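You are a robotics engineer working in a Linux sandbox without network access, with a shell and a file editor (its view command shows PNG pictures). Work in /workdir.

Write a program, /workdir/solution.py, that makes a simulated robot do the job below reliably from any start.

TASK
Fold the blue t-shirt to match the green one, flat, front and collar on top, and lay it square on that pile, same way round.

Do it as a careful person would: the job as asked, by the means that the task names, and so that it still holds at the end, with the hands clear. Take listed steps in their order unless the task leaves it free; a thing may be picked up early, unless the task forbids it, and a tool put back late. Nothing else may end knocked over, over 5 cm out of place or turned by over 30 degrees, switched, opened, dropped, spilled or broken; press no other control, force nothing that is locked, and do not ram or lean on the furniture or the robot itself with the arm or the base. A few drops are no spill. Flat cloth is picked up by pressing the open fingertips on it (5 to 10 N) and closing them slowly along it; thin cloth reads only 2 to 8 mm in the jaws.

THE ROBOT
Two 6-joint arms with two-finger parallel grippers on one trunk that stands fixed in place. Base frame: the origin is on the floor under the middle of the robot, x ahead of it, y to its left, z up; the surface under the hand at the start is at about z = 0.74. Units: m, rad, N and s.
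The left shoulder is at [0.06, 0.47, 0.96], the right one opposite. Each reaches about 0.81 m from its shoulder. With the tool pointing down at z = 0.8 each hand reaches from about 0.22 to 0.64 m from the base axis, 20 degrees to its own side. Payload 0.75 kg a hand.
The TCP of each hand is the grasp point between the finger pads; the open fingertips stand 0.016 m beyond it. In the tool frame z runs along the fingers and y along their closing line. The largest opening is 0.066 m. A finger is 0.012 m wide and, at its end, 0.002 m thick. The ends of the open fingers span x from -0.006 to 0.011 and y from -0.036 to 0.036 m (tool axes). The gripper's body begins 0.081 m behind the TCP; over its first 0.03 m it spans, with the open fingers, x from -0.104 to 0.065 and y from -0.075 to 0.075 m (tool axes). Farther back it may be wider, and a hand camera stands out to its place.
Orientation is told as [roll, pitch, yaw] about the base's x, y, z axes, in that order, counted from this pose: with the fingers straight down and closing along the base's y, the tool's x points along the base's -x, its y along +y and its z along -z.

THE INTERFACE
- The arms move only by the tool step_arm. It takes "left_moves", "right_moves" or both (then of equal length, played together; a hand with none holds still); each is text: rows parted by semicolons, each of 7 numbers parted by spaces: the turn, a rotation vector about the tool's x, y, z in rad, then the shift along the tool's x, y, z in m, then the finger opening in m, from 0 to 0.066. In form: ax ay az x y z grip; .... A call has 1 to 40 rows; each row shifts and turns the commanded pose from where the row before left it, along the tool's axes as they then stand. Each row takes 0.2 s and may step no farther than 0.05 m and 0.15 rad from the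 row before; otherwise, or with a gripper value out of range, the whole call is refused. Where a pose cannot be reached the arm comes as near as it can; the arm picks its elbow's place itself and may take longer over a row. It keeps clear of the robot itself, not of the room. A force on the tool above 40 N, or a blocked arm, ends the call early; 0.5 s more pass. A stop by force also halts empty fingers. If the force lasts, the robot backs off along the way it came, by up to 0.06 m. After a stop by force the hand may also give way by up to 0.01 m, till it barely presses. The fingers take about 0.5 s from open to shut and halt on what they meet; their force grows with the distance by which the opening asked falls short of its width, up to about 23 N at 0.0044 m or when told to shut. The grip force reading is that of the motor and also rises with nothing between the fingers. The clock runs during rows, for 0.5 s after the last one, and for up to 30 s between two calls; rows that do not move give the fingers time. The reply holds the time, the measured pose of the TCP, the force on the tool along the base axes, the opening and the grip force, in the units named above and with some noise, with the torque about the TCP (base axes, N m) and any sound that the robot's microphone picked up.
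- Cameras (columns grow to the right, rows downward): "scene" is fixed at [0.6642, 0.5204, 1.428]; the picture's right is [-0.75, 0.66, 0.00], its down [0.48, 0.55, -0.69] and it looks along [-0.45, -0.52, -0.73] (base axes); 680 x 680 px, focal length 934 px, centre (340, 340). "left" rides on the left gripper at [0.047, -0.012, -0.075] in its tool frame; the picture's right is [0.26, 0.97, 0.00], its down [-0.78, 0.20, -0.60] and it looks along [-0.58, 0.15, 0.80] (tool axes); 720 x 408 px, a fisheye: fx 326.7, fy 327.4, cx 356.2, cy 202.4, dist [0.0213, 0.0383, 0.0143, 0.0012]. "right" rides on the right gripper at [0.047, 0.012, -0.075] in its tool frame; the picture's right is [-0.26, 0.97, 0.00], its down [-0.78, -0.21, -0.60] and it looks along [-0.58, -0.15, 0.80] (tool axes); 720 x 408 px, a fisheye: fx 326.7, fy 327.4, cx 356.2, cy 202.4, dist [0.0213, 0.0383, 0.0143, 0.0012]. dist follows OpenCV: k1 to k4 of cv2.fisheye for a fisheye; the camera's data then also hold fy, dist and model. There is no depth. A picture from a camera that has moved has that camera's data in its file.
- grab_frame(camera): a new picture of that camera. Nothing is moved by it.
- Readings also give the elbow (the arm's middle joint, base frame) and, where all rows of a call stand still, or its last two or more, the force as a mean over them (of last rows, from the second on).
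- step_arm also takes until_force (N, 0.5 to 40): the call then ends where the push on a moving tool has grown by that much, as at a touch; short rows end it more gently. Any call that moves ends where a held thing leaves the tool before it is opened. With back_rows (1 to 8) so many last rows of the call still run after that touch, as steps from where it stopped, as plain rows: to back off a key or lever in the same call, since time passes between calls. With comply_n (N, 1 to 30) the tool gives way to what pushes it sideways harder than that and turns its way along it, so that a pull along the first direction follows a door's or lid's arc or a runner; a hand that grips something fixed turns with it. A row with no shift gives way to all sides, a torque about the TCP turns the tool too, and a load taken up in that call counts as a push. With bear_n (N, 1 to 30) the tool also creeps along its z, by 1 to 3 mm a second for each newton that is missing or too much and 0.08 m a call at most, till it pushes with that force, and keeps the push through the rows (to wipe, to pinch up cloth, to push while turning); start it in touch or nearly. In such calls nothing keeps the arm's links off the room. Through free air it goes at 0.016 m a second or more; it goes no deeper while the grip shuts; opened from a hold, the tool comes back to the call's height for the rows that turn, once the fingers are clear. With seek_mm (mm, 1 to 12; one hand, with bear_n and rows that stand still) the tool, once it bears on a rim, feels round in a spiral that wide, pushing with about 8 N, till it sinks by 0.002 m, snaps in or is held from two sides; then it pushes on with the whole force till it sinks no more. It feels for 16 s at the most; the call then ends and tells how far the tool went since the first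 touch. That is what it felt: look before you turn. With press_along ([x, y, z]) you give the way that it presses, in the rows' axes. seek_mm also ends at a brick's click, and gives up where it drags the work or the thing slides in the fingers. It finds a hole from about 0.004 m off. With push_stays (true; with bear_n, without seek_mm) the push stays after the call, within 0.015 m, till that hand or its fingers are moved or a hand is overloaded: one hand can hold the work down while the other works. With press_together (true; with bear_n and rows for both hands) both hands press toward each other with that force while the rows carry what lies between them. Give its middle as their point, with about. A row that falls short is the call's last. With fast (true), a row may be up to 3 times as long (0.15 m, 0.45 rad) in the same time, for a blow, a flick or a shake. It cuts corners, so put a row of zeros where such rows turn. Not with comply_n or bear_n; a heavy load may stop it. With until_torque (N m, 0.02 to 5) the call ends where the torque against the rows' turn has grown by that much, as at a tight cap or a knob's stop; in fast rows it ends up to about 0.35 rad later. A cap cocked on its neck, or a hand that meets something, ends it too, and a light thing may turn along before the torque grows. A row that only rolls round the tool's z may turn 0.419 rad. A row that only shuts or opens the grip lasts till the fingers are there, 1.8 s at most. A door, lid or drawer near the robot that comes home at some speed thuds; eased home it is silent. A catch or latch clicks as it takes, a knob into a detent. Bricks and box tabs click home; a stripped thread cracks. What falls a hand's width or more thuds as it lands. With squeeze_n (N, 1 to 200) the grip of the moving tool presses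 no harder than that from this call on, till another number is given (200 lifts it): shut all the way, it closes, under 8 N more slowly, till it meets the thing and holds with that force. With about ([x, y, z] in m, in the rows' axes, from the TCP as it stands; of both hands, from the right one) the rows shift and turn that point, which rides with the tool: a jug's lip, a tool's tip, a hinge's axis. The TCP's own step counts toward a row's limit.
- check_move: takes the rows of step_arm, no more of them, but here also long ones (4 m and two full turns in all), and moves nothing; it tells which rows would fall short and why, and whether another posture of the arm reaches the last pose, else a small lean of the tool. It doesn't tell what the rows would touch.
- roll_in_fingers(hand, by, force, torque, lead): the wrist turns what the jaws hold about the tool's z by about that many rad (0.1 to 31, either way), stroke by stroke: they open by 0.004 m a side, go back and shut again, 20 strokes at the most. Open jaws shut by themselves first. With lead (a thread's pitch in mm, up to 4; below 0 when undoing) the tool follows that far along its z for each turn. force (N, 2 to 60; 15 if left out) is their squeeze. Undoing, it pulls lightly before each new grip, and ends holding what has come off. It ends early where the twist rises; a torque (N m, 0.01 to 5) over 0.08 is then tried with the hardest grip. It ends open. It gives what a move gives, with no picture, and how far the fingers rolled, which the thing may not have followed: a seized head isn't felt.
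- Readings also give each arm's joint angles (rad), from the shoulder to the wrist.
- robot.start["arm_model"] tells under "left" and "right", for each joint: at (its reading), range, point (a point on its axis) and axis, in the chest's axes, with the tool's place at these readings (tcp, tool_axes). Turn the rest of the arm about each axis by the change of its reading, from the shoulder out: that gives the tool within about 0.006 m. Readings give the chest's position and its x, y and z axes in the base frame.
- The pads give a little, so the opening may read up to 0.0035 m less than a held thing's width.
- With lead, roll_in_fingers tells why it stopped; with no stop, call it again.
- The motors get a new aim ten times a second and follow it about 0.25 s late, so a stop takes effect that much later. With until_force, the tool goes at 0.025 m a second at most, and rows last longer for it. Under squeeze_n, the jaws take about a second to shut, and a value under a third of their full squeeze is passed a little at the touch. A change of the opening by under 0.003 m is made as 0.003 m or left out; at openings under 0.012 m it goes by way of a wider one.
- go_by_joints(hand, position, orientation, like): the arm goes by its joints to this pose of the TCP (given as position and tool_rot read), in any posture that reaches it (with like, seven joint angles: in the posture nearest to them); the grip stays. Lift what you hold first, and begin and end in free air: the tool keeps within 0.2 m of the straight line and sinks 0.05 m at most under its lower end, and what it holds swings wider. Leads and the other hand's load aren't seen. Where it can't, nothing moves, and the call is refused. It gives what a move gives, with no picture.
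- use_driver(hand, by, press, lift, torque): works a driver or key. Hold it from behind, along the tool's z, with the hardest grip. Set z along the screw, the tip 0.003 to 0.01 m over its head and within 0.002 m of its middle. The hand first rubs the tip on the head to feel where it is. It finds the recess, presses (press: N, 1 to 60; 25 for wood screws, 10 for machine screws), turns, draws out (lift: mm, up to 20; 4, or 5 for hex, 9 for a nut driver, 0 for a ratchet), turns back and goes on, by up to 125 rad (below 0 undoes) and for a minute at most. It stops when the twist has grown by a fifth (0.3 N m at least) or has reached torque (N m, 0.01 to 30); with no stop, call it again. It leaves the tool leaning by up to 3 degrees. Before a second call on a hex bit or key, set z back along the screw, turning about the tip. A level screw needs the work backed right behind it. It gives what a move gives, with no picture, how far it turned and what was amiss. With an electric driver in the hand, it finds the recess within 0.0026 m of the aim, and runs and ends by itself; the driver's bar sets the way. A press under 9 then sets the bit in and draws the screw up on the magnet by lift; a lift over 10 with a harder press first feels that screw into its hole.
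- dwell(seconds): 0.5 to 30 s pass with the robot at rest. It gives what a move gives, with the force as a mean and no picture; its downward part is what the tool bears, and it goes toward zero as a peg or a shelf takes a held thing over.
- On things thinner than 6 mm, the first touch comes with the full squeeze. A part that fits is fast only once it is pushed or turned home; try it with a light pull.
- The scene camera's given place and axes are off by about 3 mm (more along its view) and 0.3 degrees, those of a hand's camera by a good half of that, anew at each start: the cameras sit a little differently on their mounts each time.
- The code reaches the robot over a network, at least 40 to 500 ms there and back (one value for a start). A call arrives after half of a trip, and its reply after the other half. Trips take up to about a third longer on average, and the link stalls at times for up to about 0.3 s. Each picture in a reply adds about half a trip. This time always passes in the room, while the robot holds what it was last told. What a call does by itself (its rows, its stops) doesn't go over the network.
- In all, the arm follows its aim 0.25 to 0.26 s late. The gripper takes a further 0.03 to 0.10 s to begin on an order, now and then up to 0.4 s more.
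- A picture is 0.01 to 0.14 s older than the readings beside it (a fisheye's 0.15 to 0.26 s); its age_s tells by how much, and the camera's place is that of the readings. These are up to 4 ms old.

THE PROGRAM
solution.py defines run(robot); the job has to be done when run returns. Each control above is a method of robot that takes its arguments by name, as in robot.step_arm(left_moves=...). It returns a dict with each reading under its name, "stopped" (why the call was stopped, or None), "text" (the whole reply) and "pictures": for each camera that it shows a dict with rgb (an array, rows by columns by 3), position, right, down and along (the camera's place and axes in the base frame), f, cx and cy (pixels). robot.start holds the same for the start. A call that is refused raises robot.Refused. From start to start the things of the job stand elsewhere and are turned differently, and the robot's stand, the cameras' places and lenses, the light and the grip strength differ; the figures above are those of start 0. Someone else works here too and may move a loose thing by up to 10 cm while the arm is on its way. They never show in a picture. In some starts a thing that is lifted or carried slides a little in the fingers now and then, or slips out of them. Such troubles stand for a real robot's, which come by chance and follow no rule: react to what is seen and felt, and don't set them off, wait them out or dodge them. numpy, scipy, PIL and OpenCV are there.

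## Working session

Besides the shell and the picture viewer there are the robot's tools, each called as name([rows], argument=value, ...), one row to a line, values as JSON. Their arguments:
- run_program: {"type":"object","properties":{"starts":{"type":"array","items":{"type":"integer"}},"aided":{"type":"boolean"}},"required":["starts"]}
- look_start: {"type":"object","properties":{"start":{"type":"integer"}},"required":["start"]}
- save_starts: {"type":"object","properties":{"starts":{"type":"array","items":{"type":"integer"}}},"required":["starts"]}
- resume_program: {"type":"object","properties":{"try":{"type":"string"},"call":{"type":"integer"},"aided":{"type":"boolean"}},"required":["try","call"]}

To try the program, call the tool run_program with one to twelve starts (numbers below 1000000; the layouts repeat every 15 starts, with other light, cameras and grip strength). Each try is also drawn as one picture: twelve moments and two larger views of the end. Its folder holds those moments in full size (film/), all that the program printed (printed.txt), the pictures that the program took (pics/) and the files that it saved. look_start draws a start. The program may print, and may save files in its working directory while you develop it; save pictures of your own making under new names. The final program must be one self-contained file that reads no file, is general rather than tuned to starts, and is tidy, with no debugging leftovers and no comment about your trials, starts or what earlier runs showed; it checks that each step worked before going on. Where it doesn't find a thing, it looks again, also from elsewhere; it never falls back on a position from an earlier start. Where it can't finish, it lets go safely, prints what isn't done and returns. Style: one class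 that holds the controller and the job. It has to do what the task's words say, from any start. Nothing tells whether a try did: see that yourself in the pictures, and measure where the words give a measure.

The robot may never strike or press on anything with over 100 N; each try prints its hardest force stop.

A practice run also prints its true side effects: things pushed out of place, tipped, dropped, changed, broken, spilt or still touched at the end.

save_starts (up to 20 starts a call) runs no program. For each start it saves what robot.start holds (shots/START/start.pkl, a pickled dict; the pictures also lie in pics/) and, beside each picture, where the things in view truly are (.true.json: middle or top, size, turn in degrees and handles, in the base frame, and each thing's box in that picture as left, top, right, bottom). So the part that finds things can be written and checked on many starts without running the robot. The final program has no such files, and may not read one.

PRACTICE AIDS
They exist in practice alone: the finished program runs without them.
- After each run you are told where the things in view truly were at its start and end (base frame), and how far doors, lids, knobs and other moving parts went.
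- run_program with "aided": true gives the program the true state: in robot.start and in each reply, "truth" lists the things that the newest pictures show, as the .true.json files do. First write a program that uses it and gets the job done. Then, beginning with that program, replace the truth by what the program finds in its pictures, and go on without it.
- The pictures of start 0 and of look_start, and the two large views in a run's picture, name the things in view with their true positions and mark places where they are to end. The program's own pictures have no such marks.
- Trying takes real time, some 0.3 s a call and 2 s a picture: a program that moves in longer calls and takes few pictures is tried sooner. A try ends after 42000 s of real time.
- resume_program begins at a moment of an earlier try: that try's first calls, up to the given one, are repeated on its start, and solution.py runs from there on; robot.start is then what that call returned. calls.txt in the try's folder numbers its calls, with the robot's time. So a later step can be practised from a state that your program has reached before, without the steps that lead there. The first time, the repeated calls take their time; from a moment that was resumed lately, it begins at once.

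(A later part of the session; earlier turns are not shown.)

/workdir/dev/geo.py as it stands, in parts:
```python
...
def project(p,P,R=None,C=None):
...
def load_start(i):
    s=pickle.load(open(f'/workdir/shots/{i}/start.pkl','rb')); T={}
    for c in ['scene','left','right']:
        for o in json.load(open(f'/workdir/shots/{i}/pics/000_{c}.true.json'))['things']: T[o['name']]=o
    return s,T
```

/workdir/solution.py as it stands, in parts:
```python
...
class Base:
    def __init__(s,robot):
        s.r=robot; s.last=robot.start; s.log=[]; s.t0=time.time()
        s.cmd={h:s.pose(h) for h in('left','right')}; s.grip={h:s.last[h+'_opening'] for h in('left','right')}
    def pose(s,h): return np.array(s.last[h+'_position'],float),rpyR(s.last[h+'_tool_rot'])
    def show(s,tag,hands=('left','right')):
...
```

```bash
cd /workdir/runs/002_start12; ls -la --time-style=full-iso . pics film ..; cat calls.txt | cut -c1-200; grep -E '^(start|zero|m[0-9]|bear|close|lift)' printed.txt
```

```text
.:
total 9220
drwxr-xr-x 4 agent agent    4096 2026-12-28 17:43:39.596983968 +0000 .
drwxr-xr-x 3 agent agent    4096 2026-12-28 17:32:11.469014871 +0000 ..
-rw-r--r-- 1 agent agent     360 1970-01-01 00:00:00.000000000 +0000 calls.txt
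drwxr-xr-x 2 agent agent    4096 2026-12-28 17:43:39.584983969 +0000 film
-rw-r--r-- 1 agent agent  814141 1970-01-01 00:00:00.000000000 +0000 film.png
-rw-r--r-- 1 agent agent 8591927 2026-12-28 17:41:11.636990613 +0000 log.pkl
drwxr-xr-x 2 agent agent    4096 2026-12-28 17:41:11.605819823 +0000 pics
-rw-r--r-- 1 agent agent    6988 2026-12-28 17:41:11.620990614 +0000 printed.txt
-rw-r--r-- 1 agent agent    3940 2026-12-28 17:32:11.477868476 +0000 solution.py

..:
total 12
drwxr-xr-x 3 agent agent 4096 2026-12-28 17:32:11.469014871 +0000 .
drwxr-xr-x 7 agent agent 4096 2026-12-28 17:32:11.469014871 +0000 ..
drwxr-xr-x 4 agent agent 4096 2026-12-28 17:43:39.596983968 +0000 002_start12

film:
total 2052
drwxr-xr-x 2 agent agent   4096 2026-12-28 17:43:39.584983969 +0000 .
drwxr-xr-x 4 agent agent   4096 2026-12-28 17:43:39.596983968 +0000 ..
-rw-r--r-- 1 agent agent 181818 1970-01-01 00:00:00.000000000 +0000 00_0s.png
-rw-r--r-- 1 agent agent 166590 1970-01-01 00:00:00.000000000 +0000 01_6s.png
-rw-r--r-- 1 agent agent 166590 1970-01-01 00:00:00.000000000 +0000 02_6s.png
-rw-r--r-- 1 agent agent 163540 1970-01-01 00:00:00.000000000 +0000 03_12s.png
-rw-r--r-- 1 agent agent 178058 1970-01-01 00:00:00.000000000 +0000 04_14s.png
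-rw-r--r-- 1 agent agent 178058 1970-01-01 00:00:00.000000000 +0000 05_14s.png
-rw-r--r-- 1 agent agent 163229 1970-01-01 00:00:00.000000000 +0000 06_24s.png
-rw-r--r-- 1 agent agent 163229 1970-01-01 00:00:00.000000000 +0000 07_24s.png
-rw-r--r-- 1 agent agent 177586 1970-01-01 00:00:00.000000000 +0000 08_24s.png
-rw-r--r-- 1 agent agent 177503 1970-01-01 00:00:00.000000000 +0000 09_27s.png
-rw-r--r-- 1 agent agent 177503 1970-01-01 00:00:00.000000000 +0000 10_27s.png
-rw-r--r-- 1 agent agent 177638 1970-01-01 00:00:00.000000000 +0000 11_28s.png

pics:
total 5504
drwxr-xr-x 2 agent agent   4096 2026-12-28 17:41:11.605819823 +0000 .
drwxr-xr-x 4 agent agent   4096 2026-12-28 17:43:39.596983968 +0000 ..
-rw-r--r-- 1 agent agent    268 1970-01-01 00:00:00.000000000 +0000 000_left.json
-rw-r--r-- 1 agent agent 324011 1970-01-01 00:00:00.000000000 +0000 000_left.png
-rw-r--r-- 1 agent agent    275 1970-01-01 00:00:00.000000000 +0000 000_right.json
-rw-r--r-- 1 agent agent 395448 1970-01-01 00:00:00.000000000 +0000 000_right.png
-rw-r--r-- 1 agent agent    195 1970-01-01 00:00:00.000000000 +0000 000_scene.json
-rw-r--r-- 1 agent agent 738447 1970-01-01 00:00:00.000000000 +0000 000_scene.png
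-rw-r--r-- 1 agent agent    275 1970-01-01 00:00:00.000000000 +0000 007_right.json
-rw-r--r-- 1 agent agent 390604 1970-01-01 00:00:00.000000000 +0000 007_right.png
-rw-r--r-- 1 agent agent    273 1970-01-01 00:00:00.000000000 +0000 008_left.json
-rw-r--r-- 1 agent agent 318162 1970-01-01 00:00:00.000000000 +0000 008_left.png
-rw-r--r-- 1 agent agent    272 1970-01-01 00:00:00.000000000 +0000 011_right.json
-rw-r--r-- 1 agent agent 399455 1970-01-01 00:00:00.000000000 +0000 011_right.png
-rw-r--r-- 1 agent agent    195 1970-01-01 00:00:00.000000000 +0000 015_scene.json
-rw-r--r-- 1 agent agent 737085 1970-01-01 00:00:00.000000000 +0000 015_scene.png
-rw-r--r-- 1 agent agent    195 1970-01-01 00:00:00.000000000 +0000 018_scene.json
-rw-r--r-- 1 agent agent 735414 1970-01-01 00:00:00.000000000 +0000 018_scene.png
-rw-r--r-- 1 agent agent    273 1970-01-01 00:00:00.000000000 +0000 019_right.json
-rw-r--r-- 1 agent agent 391665 1970-01-01 00:00:00.000000000 +0000 019_right.png
-rw-r--r-- 1 agent agent    195 1970-01-01 00:00:00.000000000 +0000 021_scene.json
-rw-r--r-- 1 agent agent 734395 1970-01-01 00:00:00.000000000 +0000 021_scene.png
-rw-r--r-- 1 agent agent    275 1970-01-01 00:00:00.000000000 +0000 022_right.json
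-rw-r--r-- 1 agent agent 394677 1970-01-01 00:00:00.000000000 +0000 022_right.png
1 0.9 s step_arm
2 1.8 s step_arm
3 3.9 s step_arm
4 4.8 s step_arm
5 5.7 s step_arm
6 5.9 s grab_frame
7 6.2 s grab_frame
8 8.7 s step_arm
9 10.2 s step_arm
10 10.4 s grab_frame
11 11.8 s step_arm
12 14.1 s step_arm
13 14.3 s grab_frame
14 24.3 s step_arm
15 24.5 s grab_frame
16 24.8 s grab_frame
17 26.8 s step_arm
18 27.0 s grab_frame
19 27.4 s grab_frame
start t=0.0 left p=[0.3521, 0.2262, 1.0029] cmd=[0.3521, 0.2262, 1.0029] rot=[0.007, 0.007, -0.002] F=[-0.3, 0.1, -0.4] o=0.0659 g=0.0 stop=None pics=['scene', 'right', 'left']
start t=0.0 right p=[0.352, -0.0379, 1.0039] cmd=[0.352, -0.0379, 1.0039] rot=[-0.012, 0.009, 0.0] F=[-0.8, 0.3, -0.4] o=0.0659 g=0.0 stop=None pics=['scene', 'right', 'left']
zero t=0.9 right p=[0.3519, -0.038, 1.0036] cmd=[0.352, -0.0379, 1.0039] rot=[-0.012, 0.009, 0.0] F=[2.7, 5.1, 2.7] o=0.0659 g=0.1 stop=None pics=[]
zero t=1.8 right p=[0.3519, -0.038, 1.0034] cmd=[0.352, -0.0379, 1.0039] rot=[-0.012, 0.009, 0.0] F=[1.7, 4.1, 1.6] o=0.0659 g=0.0 stop=None pics=[]
m1 t=3.9 left p=[0.3508, 0.2983, 1.0896] cmd=[0.35, 0.3, 1.1] rot=[0.012, 0.024, 0.003] F=[-0.1, -0.8, -3.0] o=0.0 g=23.6 stop=None pics=[]
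m1 t=3.9 right p=[0.4006, -0.297, 0.9951] cmd=[0.4, -0.3, 1.0] rot=[0.003, 0.016, 0.0] F=[6.1, 1.6, 1.9] o=0.0 g=22.9 stop=None pics=[]
zero t=4.8 right p=[0.4002, -0.2988, 0.9946] cmd=[0.4, -0.3, 1.0] rot=[0.003, 0.018, 0.0] F=[3.8, 3.2, 0.8] o=0.0 g=23.5 stop=None pics=[]
zero t=5.7 right p=[0.4001, -0.2989, 0.9946] cmd=[0.4, -0.3, 1.0] rot=[0.003, 0.018, 0.0] F=[4.6, 3.0, 1.5] o=0.0 g=23.5 stop=None pics=[]
m2 t=8.7 left p=[0.3504, 0.4996, 1.0953] cmd=[0.35, 0.5, 1.1] rot=[-0.014, 0.011, 0.002] F=[2.8, -0.4, 0.1] o=0.0 g=23.3 stop=None pics=[]
m2 t=8.7 right p=[0.3195, -0.0383, 0.9558] cmd=[0.318, -0.035, 0.95] rot=[0.009, -0.005, 0.004] F=[-4.0, -6.1, -2.1] o=0.0498 g=0.0 stop=None pics=[]
m3 t=10.2 right p=[0.322, -0.0332, 0.8034] cmd=[0.318, -0.035, 0.792] rot=[0.012, -0.009, 0.004] F=[0.7, 0.7, 2.5] o=0.0498 g=0.0 stop=None pics=[]
m4 t=11.8 right p=[0.3219, -0.0331, 0.7773] cmd=[0.318, -0.035, 0.767] rot=[0.012, -0.009, 0.004] F=[0.3, 1.4, 1.2] o=0.0498 g=0.0 stop=None pics=[]
bear t=14.1 right p=[0.3223, -0.0319, 0.7582] cmd=[0.318, -0.035, 0.767] rot=[0.016, -0.013, 0.004] F=[-0.8, -2.6, 8.7] o=0.05 g=0.3 stop=None pics=[]
close t=24.3 right p=[0.3224, -0.0305, 0.757] cmd=[0.318, -0.035, 0.767] rot=[0.017, -0.016, 0.004] F=[0.0, -3.0, 8.2] o=0.0042 g=6.1 stop=None pics=[]
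lift t=26.8 right p=[0.3168, -0.0386, 0.8502] cmd=[0.318, -0.035, 0.887] rot=[-0.028, 0.01, 0.005] F=[0.5, -0.1, -3.2] o=0.004 g=5.6 stop=None pics=[]
```

View /workdir/runs/002_start12/film.png

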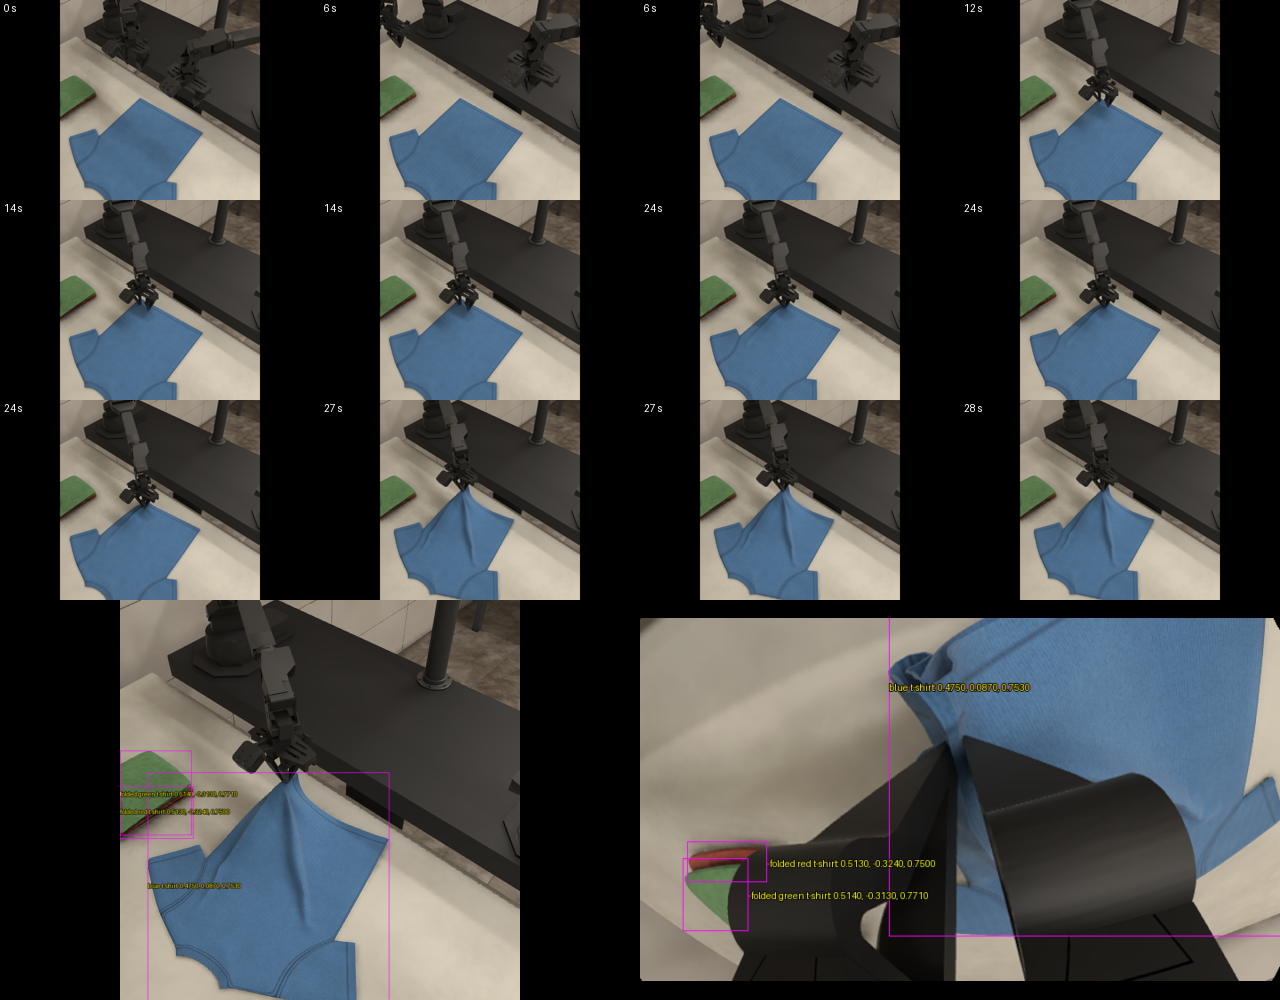

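```bash
cd /workdir/runs/002_start12/pics; which gcc cc g++ clang tcc rustc go; python3 -c "import numba" ; python3 -c "import matplotlib"; python3 -V; python3 -c "
import cv2,numpy as np
a=[cv2.imread(f) for f in ['007_right.png','008_left.png','011_right.png','019_right.png']]
cv2.imwrite('/tmp/a.png',np.vstack([np.hstack(a[:2]),np.hstack(a[2:])]))
"
```

```text
Python 3.13.15which: no gcc in (/usr/local/sbin:/usr/local/bin:/usr/sbin:/usr/bin:/sbin:/bin)
which: no cc in (/usr/local/sbin:/usr/local/bin:/usr/sbin:/usr/bin:/sbin:/bin)
which: no g++ in (/usr/local/sbin:/usr/local/bin:/usr/sbin:/usr/bin:/sbin:/bin)
which: no clang in (/usr/local/sbin:/usr/local/bin:/usr/sbin:/usr/bin:/sbin:/bin)
which: no tcc in (/usr/local/sbin:/usr/local/bin:/usr/sbin:/usr/bin:/sbin:/bin)
which: no rustc in (/usr/local/sbin:/usr/local/bin:/usr/sbin:/usr/bin:/sbin:/bin)
which: no go in (/usr/local/sbin:/usr/local/bin:/usr/sbin:/usr/bin:/sbin:/bin)
Traceback (most recent call last):
  File "<string>", line 1, in <module>
    import numba
ModuleNotFoundError: No module named 'numba'
Traceback (most recent call last):
  File "<string>", line 1, in <module>
    import matplotlib
ModuleNotFoundError: No module named 'matplotlib'
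```

View /tmp/a.png

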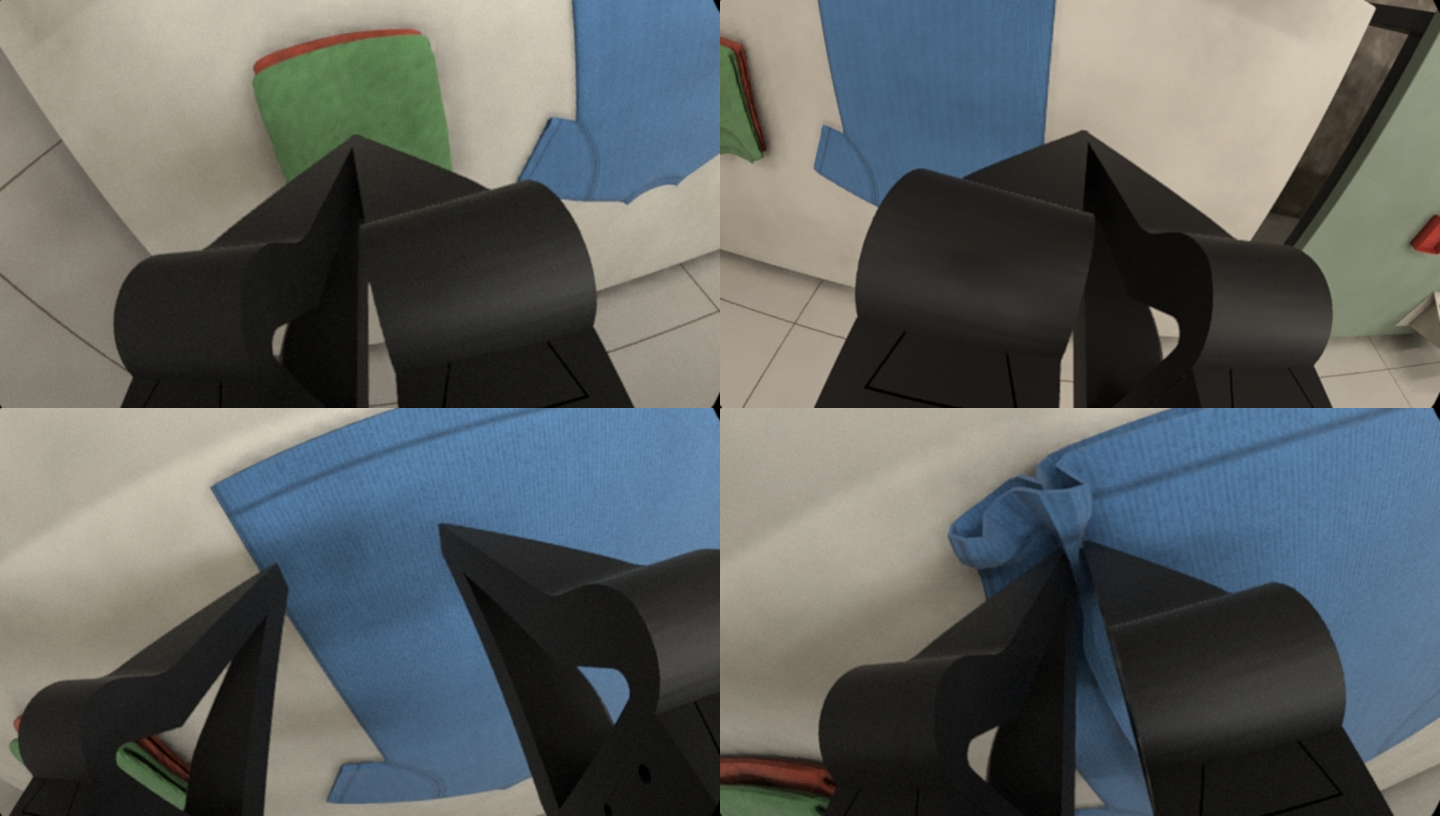

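```bash
cd /workdir/dev; python3 -c "
from geo import *
# shirt outline in its own frame from scene pictures
out=[]
for i in [12,3]:
    s,T=load_start(i); b=T['blue t-shirt']; c=np.array(b['own_corners']); h=(c[0]+c[1])/2; u=np.array(b['neck'])-h; u[2]=0; u/=np.linalg.norm(u); v=np.array([-u[1],u[0],0])
    U,V=np.meshgrid(np.arange(0.5,-0.05,-0.001),np.arange(0.3,-0.3,-0.001),indexing='ij')
    P=h+U[...,None]*u+V[...,None]*v
    p=s['pictures']['scene']; uv=project(p,P).astype(np.float32); o=cv2.remap(p['rgb'],uv[...,0],uv[...,1],cv2.INTER_LINEAR)
    m=((o[...,2].astype(int)-o[...,0])>25).astype(np.uint8)
    cs,_=cv2.findContours(m,cv2.RETR_EXTERNAL,cv2.CHAIN_APPROX_NONE); k=max(cs,key=len); a=cv2.approxPolyDP(k,1.8,True)[:,0]
    print(i,[(round(0.5-y*0.001,3),round(0.3-x*0.001,3)) for x,y in a.tolist()])
    out.append(o)
cv2.imwrite('/tmp/a.png',np.hstack(out)[:,:,::-1])
# x-z profile of rays through brightness edges, along y=0.0..0.1
for i in [3,6,7,8,9,11,12]:
    s,T=load_start(i); p=s['pictures']['scene']; C=p['position']
    xs=np.arange(0.35,-0.25,-0.001); 
    y=0.0 if i!=3 else 0.1
    P=np.stack([xs,np.full_like(xs,-0.02),np.full_like(xs,0.74)],-1); uv=project(p,P).astype(np.float32)
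    g=cv2.remap(cv2.GaussianBlur(p['rgb'],(3,3),0),uv[None,:,0],uv[None,:,1],cv2.INTER_LINEAR)[0].astype(float).mean(1)
    d=np.abs(np.log(g[4:]+5)-np.log(g[:-4]+5)); idx=[k for k in range(3,len(d)-3) if d[k]>0.2 and d[k]==d[k-3:k+4].max()]
    print(i,C,[(round(float(xs[k+2]),3),int(g[k]),int(g[k+4])) for k in idx])
"
```

```text
12 [(0.336, -0.264), (0.347, -0.251), (0.394, -0.17), (0.435, -0.07), (0.446, -0.058), (0.437, -0.046), (0.431, -0.019), (0.431, 0.012), (0.436, 0.031), (0.435, 0.037), (0.292, 0.232), (0.241, 0.198), (0.258, 0.166), (0.253, 0.163), (-0.006, 0.162), (-0.009, 0.155), (-0.009, -0.17), (-0.007, -0.172), (0.254, -0.172), (0.257, -0.176), (0.24, -0.211), (0.243, -0.216), (0.267, -0.228), (0.327, -0.266)]
3 [(0.338, 0.255), (0.319, 0.254), (0.243, 0.204), (0.256, 0.171), (0.254, 0.168), (0.099, 0.167), (0.021, -0.023), (0.03, -0.161), (0.249, -0.162), (0.253, -0.166), (0.242, -0.192), (0.241, -0.199), (0.326, -0.254), (0.333, -0.251), (0.34, -0.243), (0.394, -0.146), (0.429, -0.061), (0.439, -0.051), (0.427, -0.025), (0.424, 0.009), (0.428, 0.033), (0.44, 0.052), (0.44, 0.056), (0.43, 0.066), (0.422, 0.082), (0.395, 0.154), (0.382, 0.18)]
3 [-0.1273  0.3964  1.3812] [(0.223, 187, 49), (0.13, 54, 0)]
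6 [0.8585 0.2489 1.2712] [(0.204, 143, 221), (0.187, 209, 119), (0.176, 98, 15), (0.13, 15, 39), (0.021, 43, 70)]
7 [0.7008 0.0753 1.4468] [(0.187, 77, 44), (0.151, 32, 19), (0.095, 19, 48)]
8 [ 0.9282 -0.0545  1.2946] [(0.223, 134, 17), (0.159, 13, 18), (0.123, 16, 27), (0.012, 32, 53)]
9 [ 0.7922 -0.0493  1.4402] [(0.227, 190, 21), (0.144, 22, 35), (0.076, 34, 71)]
11 [0.8608 0.2667 1.3082] [(0.196, 164, 96), (0.181, 74, 19), (0.141, 12, 32), (0.045, 33, 54)]
12 [0.8699 0.5662 1.6688] [(0.29, 94, 75), (0.272, 90, 134), (0.182, 105, 46), (0.171, 35, 51), (0.161, 46, 26), (0.146, 21, 34), (0.127, 34, 15), (0.122, 16, 36), (0.074, 46, 30), (0.057, 31, 22), (0.045, 20, 6), (0.033, 4, 12), (0.023, 13, 23), (0.014, 18, 4), (-0.014, 10, 21), (-0.069, 23, 30), (-0.075, 31, 41), (-0.211, 26, 20)]
```

View /tmp/a.png

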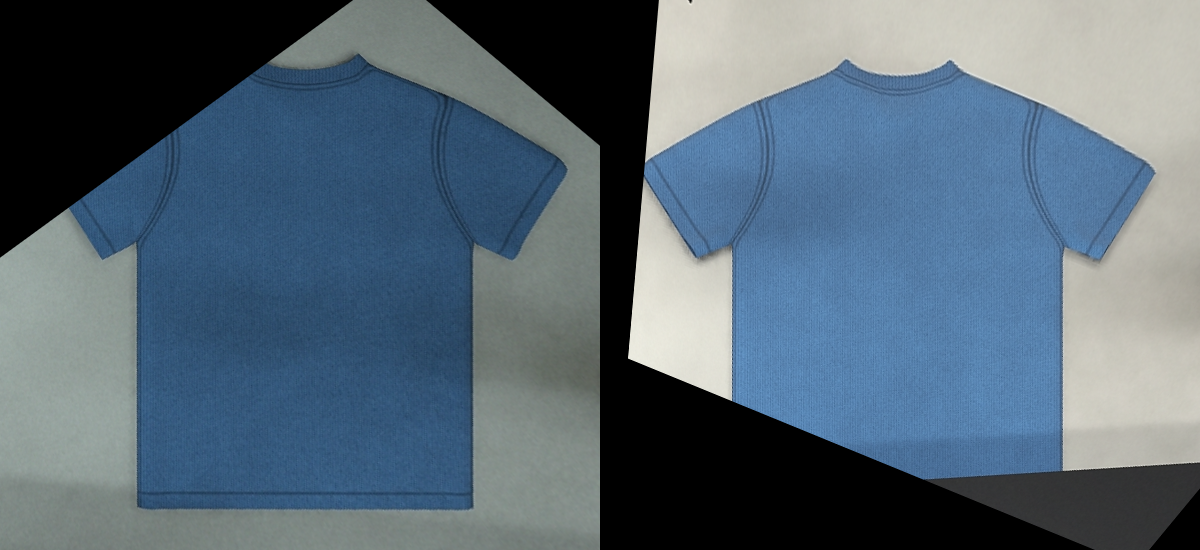

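```bash
cd /workdir/dev; cat > base2.py <<'EOF'
import numpy as np, cv2, pickle, time
from scipy.spatial.transform import Rotation as Rot
R0=np.diag([-1.,1.,-1.]); HANDS=('left','right'); TIP=0.016; ZT=0.740
SH={'left':np.array([0.06,0.47,0.96]),'right':np.array([0.06,-0.47,0.96])}
rad=np.radians
def rpyR(rpy): return Rot.from_euler('xyz',rpy).as_matrix()@R0
def toolR(yaw=0,tilt=0,toward=0):
    ax=np.array([np.sin(toward),-np.cos(toward),0])
    return Rot.from_rotvec(ax*tilt).as_matrix()@Rot.from_euler('z',yaw).as_matrix()@R0
def span(h,tip,R): return np.linalg.norm(tip-R[:,2]*0.216-SH[h])
def leanR(h,R,tip,lim=0.575,maxt=52):
    d=tip-SH[h]; a=np.arctan2(d[1],d[0]); ax=np.array([np.sin(a),-np.cos(a),0])
    for t in np.arange(0,70,0.5):
        Q=Rot.from_rotvec(ax*rad(t)).as_matrix()@R
        if span(h,tip,Q)<=lim or -Q[2,2]<np.cos(rad(maxt)): break
    return Q
def graspR(h,tip,yaw0,lim=0.578,wy=1.0):
    best=None
    for dy in range(-90,91,5):
        for t in range(0,46):
            y=yaw0+rad(dy); R=toolR(y,rad(t),y); e=max(0,span(h,tip,R)-lim)
            c=wy*dy*dy+2*t*t+e*1e6
            if best is None or c<best[0]: best=(c,y,rad(t))
            if e==0: break
    return best[1],best[2]
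def P3(p,z): return np.array([p[0],p[1],z],float)
def dirs(a): return np.array([np.cos(a),np.sin(a)]),np.array([-np.sin(a),np.cos(a)])
class Base:
    """poses are (fingertip point, R, grip)"""
    def __init__(s,robot):
        s.r=robot; s.last=robot.start; s.log=[]; s.t0=time.time(); s.T={}; s.note(robot.start)
        s.cmd={h:(*s.pose(h),s.last[h+'_opening']) for h in HANDS}
    def note(s,r):
        for o in r.get('truth') or []: s.T[o['name'].split()[-2]]=o
    def pose(s,h):
        R=rpyR(s.last[h+'_tool_rot']); return np.array(s.last[h+'_position'],float)+R[:,2]*TIP,R
    def show(s,tag,hands=HANDS):
        l=s.last
        for h in hands:
            p,R=s.pose(h); c=s.cmd[h]
            print(f"{tag:8s} t={l['time_s']} w={time.time()-s.t0:.0f} {h[0]} tip={np.round(p,3).tolist()} err={np.round((p-c[0])*1000).astype(int).tolist()} rerr={np.round(np.degrees(Rot.from_matrix(R@c[1].T).as_rotvec()),1).tolist()} F={l.get(h+'_mean force',l[h+'_ft_force'])} o={l[h+'_opening']} g={l[h+'_grasp_force']} {l['stopped'] or ''}",flush=True)
        extra=[x for x in l['text'].split('\n') if x and not x.startswith(('left_','right_','time_s','chest','left joints','right joints'))]
        if extra: print('   ',extra)
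    def rows(s,h,way):
        p,R,_=s.cmd[h]; p=p-R[:,2]*TIP; out=[]
        for q,Q,g in way:
            q=q-Q[:,2]*TIP
            out.append(' '.join(f'{v:.5f}' for v in [*Rot.from_matrix(R.T@Q).as_rotvec(),*(R.T@(q-p)),g])); p,R=q,Q
        return ';'.join(out)
    def play(s,ways,**kw):
        n=len(next(iter(ways.values())))
        for i in range(0,n,40):
            a={h+'_moves':s.rows(h,w[i:i+40]) for h,w in ways.items()}
            s.last=s.r.step_arm(**a,**kw)
            for h,w in ways.items(): s.cmd[h]=w[i:i+40][-1]
        return s.last
    def through(s,keys,**kw):
        """keys: list of (dict hand->(tip,R,grip), step)"""
        hands=[h for h in HANDS if any(h in k for k,_ in keys)]
        cur={h:s.cmd[h] for h in hands}; ways={h:[] for h in hands}
        for k,step in keys:
            goal={}
            for h in hands:
                g=k.get(h,cur[h]); goal[h]=tuple(np.array(a,float) if a is not None else b for a,b in zip(g,cur[h]))
            n=1
            if step>=1: n=int(step)
            for h in hands:
                n=max(n,int(np.ceil(np.linalg.norm(goal[h][0]-cur[h][0])/min(step,0.046)-1e-6)),int(np.ceil(Rot.from_matrix(cur[h][1].T@goal[h][1]).magnitude()/0.145)))
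            for h in hands:
                p,R,g=cur[h]; q,Q,G=goal[h]; w=Rot.from_matrix(R.T@Q).as_rotvec()
                ways[h]+=[(p+(q-p)*i/n,R@Rot.from_rotvec(w*i/n).as_matrix(),float(g+(G-g)*i/n)) for i in range(1,n+1)]
            cur=goal
        return s.play(ways,**kw)
    def snap(s,cams,tag=''):
        for cam in cams.split():
            r=s.r.grab_frame(camera=cam); p=r['pictures'][cam]; s.note(r)
            s.log.append(dict(tag=tag,cam=cam,pic=p,read={k:v for k,v in r.items() if k!='pictures'},last={k:v for k,v in s.last.items() if k!='pictures'}))
        b=s.T.get('blue')
        if b: print('  truth',tag,b['own_corners'],'neck',b['neck'],'top',b['top_z'],'c',b['corners'])
        s.save()
    def save(s): pickle.dump(s.log,open('log.pkl','wb'))
    def pinch(s,G,depth=0.018,tag=''):
        """G: hand->(xy,yaw,tilt,opening,shift xy while closing)"""
        R={h:toolR(g[1],g[2],g[1]) for h,g in G.items()}
        top={h:(P3(g[0],ZT+0.07),R[h],g[3]) for h,g in G.items()}
        s.through([(top,0.046),({h:(P3(g[0],ZT+0.01),None,None) for h,g in G.items()},0.03),({h:(P3(g[0],ZT-depth),None,None) for h,g in G.items()},0.015)])
        s.show(tag+'press',G); s.snap(' '.join(G),tag+'press')
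        s.through([({h:(P3(g[0]+g[4],ZT-depth),None,0.012) for h,g in G.items()},5),({h:(P3(g[0]+g[4],ZT-depth+0.0005),None,0.0) for h,g in G.items()},1),({h:(P3(g[0]+g[4],ZT-depth+0.001),None,0.0) for h,g in G.items()},1)])
        s.show(tag+'shut',G); s.snap(' '.join(G),tag+'shut')
EOF
cat > e2.py <<'EOF'
A=0.092
def shirt_pose(b):
    c=np.array(b.T['blue']['own_corners'])[:,:2]; h=(c[0]+c[1])/2; d=np.array(b.T['blue']['neck'])[:2]-h
    a=np.arctan2(d[1],d[0]); return h-0.004*dirs(a)[0],a
def at(pose,u,v): U,V=dirs(pose[1]); return pose[0]+u*U+v*V
def side_fold(b,side,pose,goal,tag):
    own,other=('left','right') if side>0 else ('right','left')
    mat={own:(0.305,side*0.212),other:(0.028,side*0.150)}
    G={}
    for h in HANDS:
        xy=at(pose,*mat[h]); yaw,t=graspR(h,P3(xy,ZT),pose[1]+(side*rad(-25) if h==own else 0),wy=0.3)
        G[h]=(xy,yaw,t,0.04,np.zeros(2)); print(tag,h,xy,np.degrees([yaw,t]))
    b.pinch(G,tag=tag)
    R={h:toolR(G[h][1]+goal[1]-pose[1]) for h in HANDS}
    def key(ps,f):
        k={}
        for h in HANDS:
            u,v,z=f(h); tip=P3(at(ps,u,v),ZT+z); k[h]=(tip,leanR(h,R[h],tip),None)
        return k
    # the pinch takes up cloth: the inner end of the fold lies nearer the middle
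    d={h:abs(mat[h][1])-A-0.018*abs(np.cos(G[h][1]-pose[1])) for h in HANDS}
    if goal is not pose:
        ks=[({h:(P3(G[h][0],ZT+0.02),None,None) for h in HANDS},0.02)]
        for f in (1/3,2/3,1):
            ps=(pose[0]+(goal[0]-pose[0])*f,pose[1]+(goal[1]-pose[1])*f)
            ks.append((key(ps,lambda h:(mat[h][0],side*(A+d[h]-0.008),0.035 if h==own else 0.025)),0.025))
        b.through(ks); b.show(tag+'drag'); b.snap('scene left right',tag+'drag')
    ks=[]
    for f in (0.5,0,-0.5,-1):
        ks.append((key(goal,lambda h:(mat[h][0],side*(A+d[h]*f),0.012+d[h]*(1-abs(f))*0.9)),0.025))
    b.through(ks[:2]); b.show(tag+'top'); b.snap('scene',tag+'top')
    b.through(ks[2:]); b.show(tag+'down'); b.snap('scene left right',tag+'down')
    b.through([({h:(b.cmd[h][0]+[0,0,0.001],None,0.035) for h in HANDS},2),({h:(b.cmd[h][0]+[0,0,0.03],None,None) for h in HANDS},0.015),
               ({h:(b.cmd[h][0]+[-0.02*(h==own),0.02*side*(h==own),0.09],None,0.05) for h in HANDS},0.04)])
    b.snap('scene',tag+'free')
LOOK={'left':(np.array([0.36,0.2,1.03]),toolR(),0.066),'right':(np.array([0.36,-0.12,1.03]),toolR(),0.066)}
def run(robot):
    b=Base(robot); b.show('start')
    try: print(robot.check_move(left_moves='0 0 0 0 0 0.01 0.066; 0 0 0 -1 0 0 0.066'))
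    except Exception as e: print(e)
    pose=shirt_pose(b); goal=(np.array([0.255,0.0]),0.0)
    side_fold(b,-1,pose,goal,'R')
    b.through([(LOOK,0.046)]); b.show('look'); b.snap('scene left right','look1')
    c=np.array(b.T['blue']['own_corners'])[:,:2]; n=np.array(b.T['blue']['neck'])[:2]
    a=np.arctan2(*(n-c[1])[::-1])+np.arctan2(0.1665,0.435); pose=(n-0.439*dirs(a)[0],a); print('pose',pose)
    side_fold(b,1,pose,pose,'L')
    b.through([(LOOK,0.046)]); b.show('look'); b.snap('scene left right','look2')
EOF
cat base2.py e2.py > ../solution.py
cat > fake.py <<'EOF'
# kinematic stand-in for the robot: checks row limits and counts time
import numpy as np, pickle, json, sys
from scipy.spatial.transform import Rotation as Rot
from geo import load_start
R0=np.diag([-1.,1.,-1.])
class Fake:
    class Refused(Exception): pass
    def __init__(s,i):
        s.start,T=load_start(i); s.start['truth']=list(T.values()); s.t=0
        s.p={h:np.array(s.start[h+'_position']) for h in('left','right')}; s.R={h:Rot.from_euler('xyz',s.start[h+'_tool_rot']).as_matrix()@R0 for h in s.p}; s.g={h:.066 for h in s.p}
    def rep(s):
        r=dict(s.start); r['time_s']=round(s.t,1)
        for h in s.p: r[h+'_position']=s.p[h].tolist(); r[h+'_tool_rot']=Rot.from_matrix(s.R[h]@R0).as_euler('xyz').tolist(); r[h+'_opening']=max(s.g[h],0.004)
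        return r
    def step_arm(s,left_moves=None,right_moves=None,fast=False,**kw):
        n=0; k=3 if fast else 1
        for h,m in(('left',left_moves),('right',right_moves)):
            if not m: continue
            rows=[np.array(r.split(),float) for r in m.split(';')]; n=len(rows); assert n<=40
            for r in rows:
                assert np.linalg.norm(r[:3])<=0.15*k and np.linalg.norm(r[3:6])<=0.05*k and 0<=r[6]<=0.066,r
                s.p[h]=s.p[h]+s.R[h]@r[3:6]; s.R[h]=s.R[h]@Rot.from_rotvec(r[:3]).as_matrix(); s.g[h]=r[6]
                d=np.linalg.norm(s.p[h]-0.2*s.R[h][:,2]-[0.06,0.47 if h=='left' else -0.47,0.96])
                if d>0.595: print('!! reach',h,s.p[h].round(3),round(d,3))
        s.t+=0.2*n+0.7; return s.rep()
    def grab_frame(s,camera): s.t+=0.25; return s.rep()
    def check_move(s,**k): return {}
if __name__=='__main__':
    sys.path.insert(0,'/workdir'); import solution
    for i in sys.argv[1:]: solution.run(Fake(int(i)))
EOF
python3 fake.py 12 0 3 | grep -E '!!|^[RL] |^look' | cut -c1-150
```

```text
R left [ 0.31023371 -0.05651763] [0.48727012 4.        ]
R right [ 0.59189307 -0.0917455 ] [30.48727012 21.        ]
look     t=18.1 w=0 l tip=[0.36, 0.2, 1.03] err=[0, 0, 0] rerr=[0.0, -0.0, 0.0] F=[-0.3, 0.1, -0.4] o=0.066 g=0.0 
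look     t=18.1 w=0 r tip=[0.36, -0.12, 1.03] err=[0, 0, 0] rerr=[-0.0, 0.0, 0.0] F=[-0.8, 0.3, -0.4] o=0.066 g=0.0 
L left [0.55038946 0.33025187] [-19.52655011   0.        ]
L right [0.28056628 0.24211305] [70.47344989 45.        ]
!! reach right [0.277 0.231 0.761] 0.596
!! reach right [0.277 0.231 0.747] 0.597
!! reach right [0.277 0.231 0.733] 0.599
!! reach right [0.277 0.231 0.733] 0.599
!! reach right [0.277 0.231 0.733] 0.599
!! reach right [0.277 0.231 0.733] 0.599
!! reach right [0.277 0.231 0.733] 0.599
!! reach right [0.277 0.231 0.733] 0.599
!! reach right [0.277 0.231 0.734] 0.599
!! reach right [0.277 0.231 0.734] 0.599
look     t=35.3 w=0 l tip=[0.36, 0.2, 1.03] err=[0, 0, 0] rerr=[0.0, -0.0, 0.0] F=[-0.3, 0.1, -0.4] o=0.066 g=0.0 
look     t=35.3 w=0 r tip=[0.36, -0.12, 1.03] err=[0, 0, 0] rerr=[-0.0, 0.0, 0.0] F=[-0.8, 0.3, -0.4] o=0.066 g=0.0 
R left [0.29421259 0.0555938 ] [-8.82150514  0.        ]
R right [ 0.55842781 -0.04815261] [31.17849486 21.        ]
look     t=19.1 w=0 l tip=[0.36, 0.2, 1.03] err=[0, 0, 0] rerr=[0.0, 0.0, -0.0] F=[0.3, -1.2, -0.4] o=0.066 g=0.2 
look     t=19.1 w=0 r tip=[0.36, -0.12, 1.03] err=[0, 0, 0] rerr=[-0.0, 0.0, -0.0] F=[-0.2, 0.3, 0.6] o=0.066 g=0.0 
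L left [0.62231798 0.37113799] [-33.87659957   0.        ]
L right [0.33906859 0.35262357] [71.12340043 45.        ]
!! reach right [0.344 0.15  0.916] 0.606
!! reach right [0.342 0.188 0.897] 0.623
!! reach right [0.34  0.226 0.878] 0.643
!! reach right [0.338 0.265 0.859] 0.665
!! reach right [0.337 0.303 0.84 ] 0.689
!! reach right [0.335 0.342 0.821] 0.716
!! reach right [0.335 0.342 0.791] 0.716
!! reach right [0.335 0.342 0.761] 0.718
!! reach right [0.335 0.342 0.747] 0.719
!! reach right [0.335 0.342 0.733] 0.721
!! reach right [0.335 0.342 0.733] 0.721
!! reach right [0.335 0.342 0.733] 0.721
!! reach right [0.335 0.342 0.733] 0.721
!! reach right [0.335 0.342 0.733] 0.721
!! reach right [0.335 0.342 0.733] 0.721
!! reach right [0.335 0.342 0.734] 0.721
!! reach right [0.335 0.342 0.734] 0.721
!! reach right [0.334 0.336 0.745] 0.71
!! reach right [0.333 0.329 0.755] 0.7
!! reach right [0.332 0.323 0.766] 0.689
!! reach right [0.331 0.317 0.776] 0.679
!! reach right [0.33  0.31  0.786] 0.669
!! reach right [0.329 0.301 0.795] 0.66
!! reach right [0.327 0.292 0.803] 0.65
!! reach right [0.326 0.283 0.811] 0.641
!! reach right [0.324 0.274 0.803] 0.632
!! reach right [0.323 0.265 0.795] 0.624
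!! reach right [0.322 0.256 0.786] 0.615
!! reach right [0.32  0.247 0.778] 0.607
!! reach right [0.319 0.238 0.77 ] 0.599
look     t=37.1 w=0 l tip=[0.36, 0.2, 1.03] err=[0, 0, 0] rerr=[0.0, 0.0, 0.0] F=[0.3, -1.2, -0.4] o=0.066 g=0.2 
look     t=37.1 w=0 r tip=[0.36, -0.12, 1.03] err=[0, 0, 0] rerr=[-0.0, 0.0, -0.0] F=[-0.2, 0.3, 0.6] o=0.066 g=0.0 
R left [0.21792262 0.04773149] [-3.83163945  0.        ]
R right [ 0.4901603  -0.03264041] [31.16836055 10.        ]
look     t=19.1 w=0 l tip=[0.36, 0.2, 1.03] err=[0, 0, 0] rerr=[0.0, -0.0, -0.0] F=[-0.7, 0.4, -0.2] o=0.066 g=0.0 
look     t=19.1 w=0 r tip=[0.36, -0.12, 1.03] err=[0, 0, 0] rerr=[-0.0, -0.0, -0.0] F=[0.4, 0.6, 0.1] o=0.066 g=0.1 
L left [0.51756088 0.39053185] [-28.85618693   0.        ]
L right [0.23701836 0.34730112] [76.14381307 45.        ]
!! reach right [0.274 0.184 0.897] 0.596
!! reach right [0.264 0.222 0.878] 0.614
!! reach right [0.254 0.26  0.859] 0.635
!! reach right [0.244 0.298 0.84 ] 0.658
!! reach right [0.234 0.336 0.821] 0.684
!! reach right [0.234 0.336 0.791] 0.684
!! reach right [0.234 0.336 0.761] 0.686
!! reach right [0.234 0.336 0.747] 0.687
!! reach right [0.234 0.336 0.733] 0.689
!! reach right [0.234 0.336 0.733] 0.689
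!! reach right [0.234 0.336 0.733] 0.689
!! reach right [0.234 0.336 0.733] 0.689
!! reach right [0.234 0.336 0.733] 0.689
!! reach right [0.234 0.336 0.733] 0.689
!! reach right [0.234 0.336 0.734] 0.689
!! reach right [0.234 0.336 0.734] 0.689
!! reach right [0.234 0.33  0.745] 0.678
!! reach right [0.233 0.324 0.755] 0.667
!! reach right [0.233 0.317 0.766] 0.657
!! reach right [0.233 0.311 0.776] 0.647
!! reach right [0.232 0.304 0.786] 0.637
!! reach right [0.232 0.295 0.795] 0.627
!! reach right [0.231 0.286 0.803] 0.618
!! reach right [0.23  0.277 0.811] 0.608
!! reach right [0.23  0.268 0.803] 0.6
look     t=37.1 w=0 l tip=[0.36, 0.2, 1.03] err=[0, 0, 0] rerr=[0.0, -0.0, 0.0] F=[-0.7, 0.4, -0.2] o=0.066 g=0.0 
look     t=37.1 w=0 r tip=[0.36, -0.12, 1.03] err=[0, 0, 0] rerr=[-0.0, 0.0, 0.0] F=[0.4, 0.6, 0.1] o=0.066 g=0.1 
```

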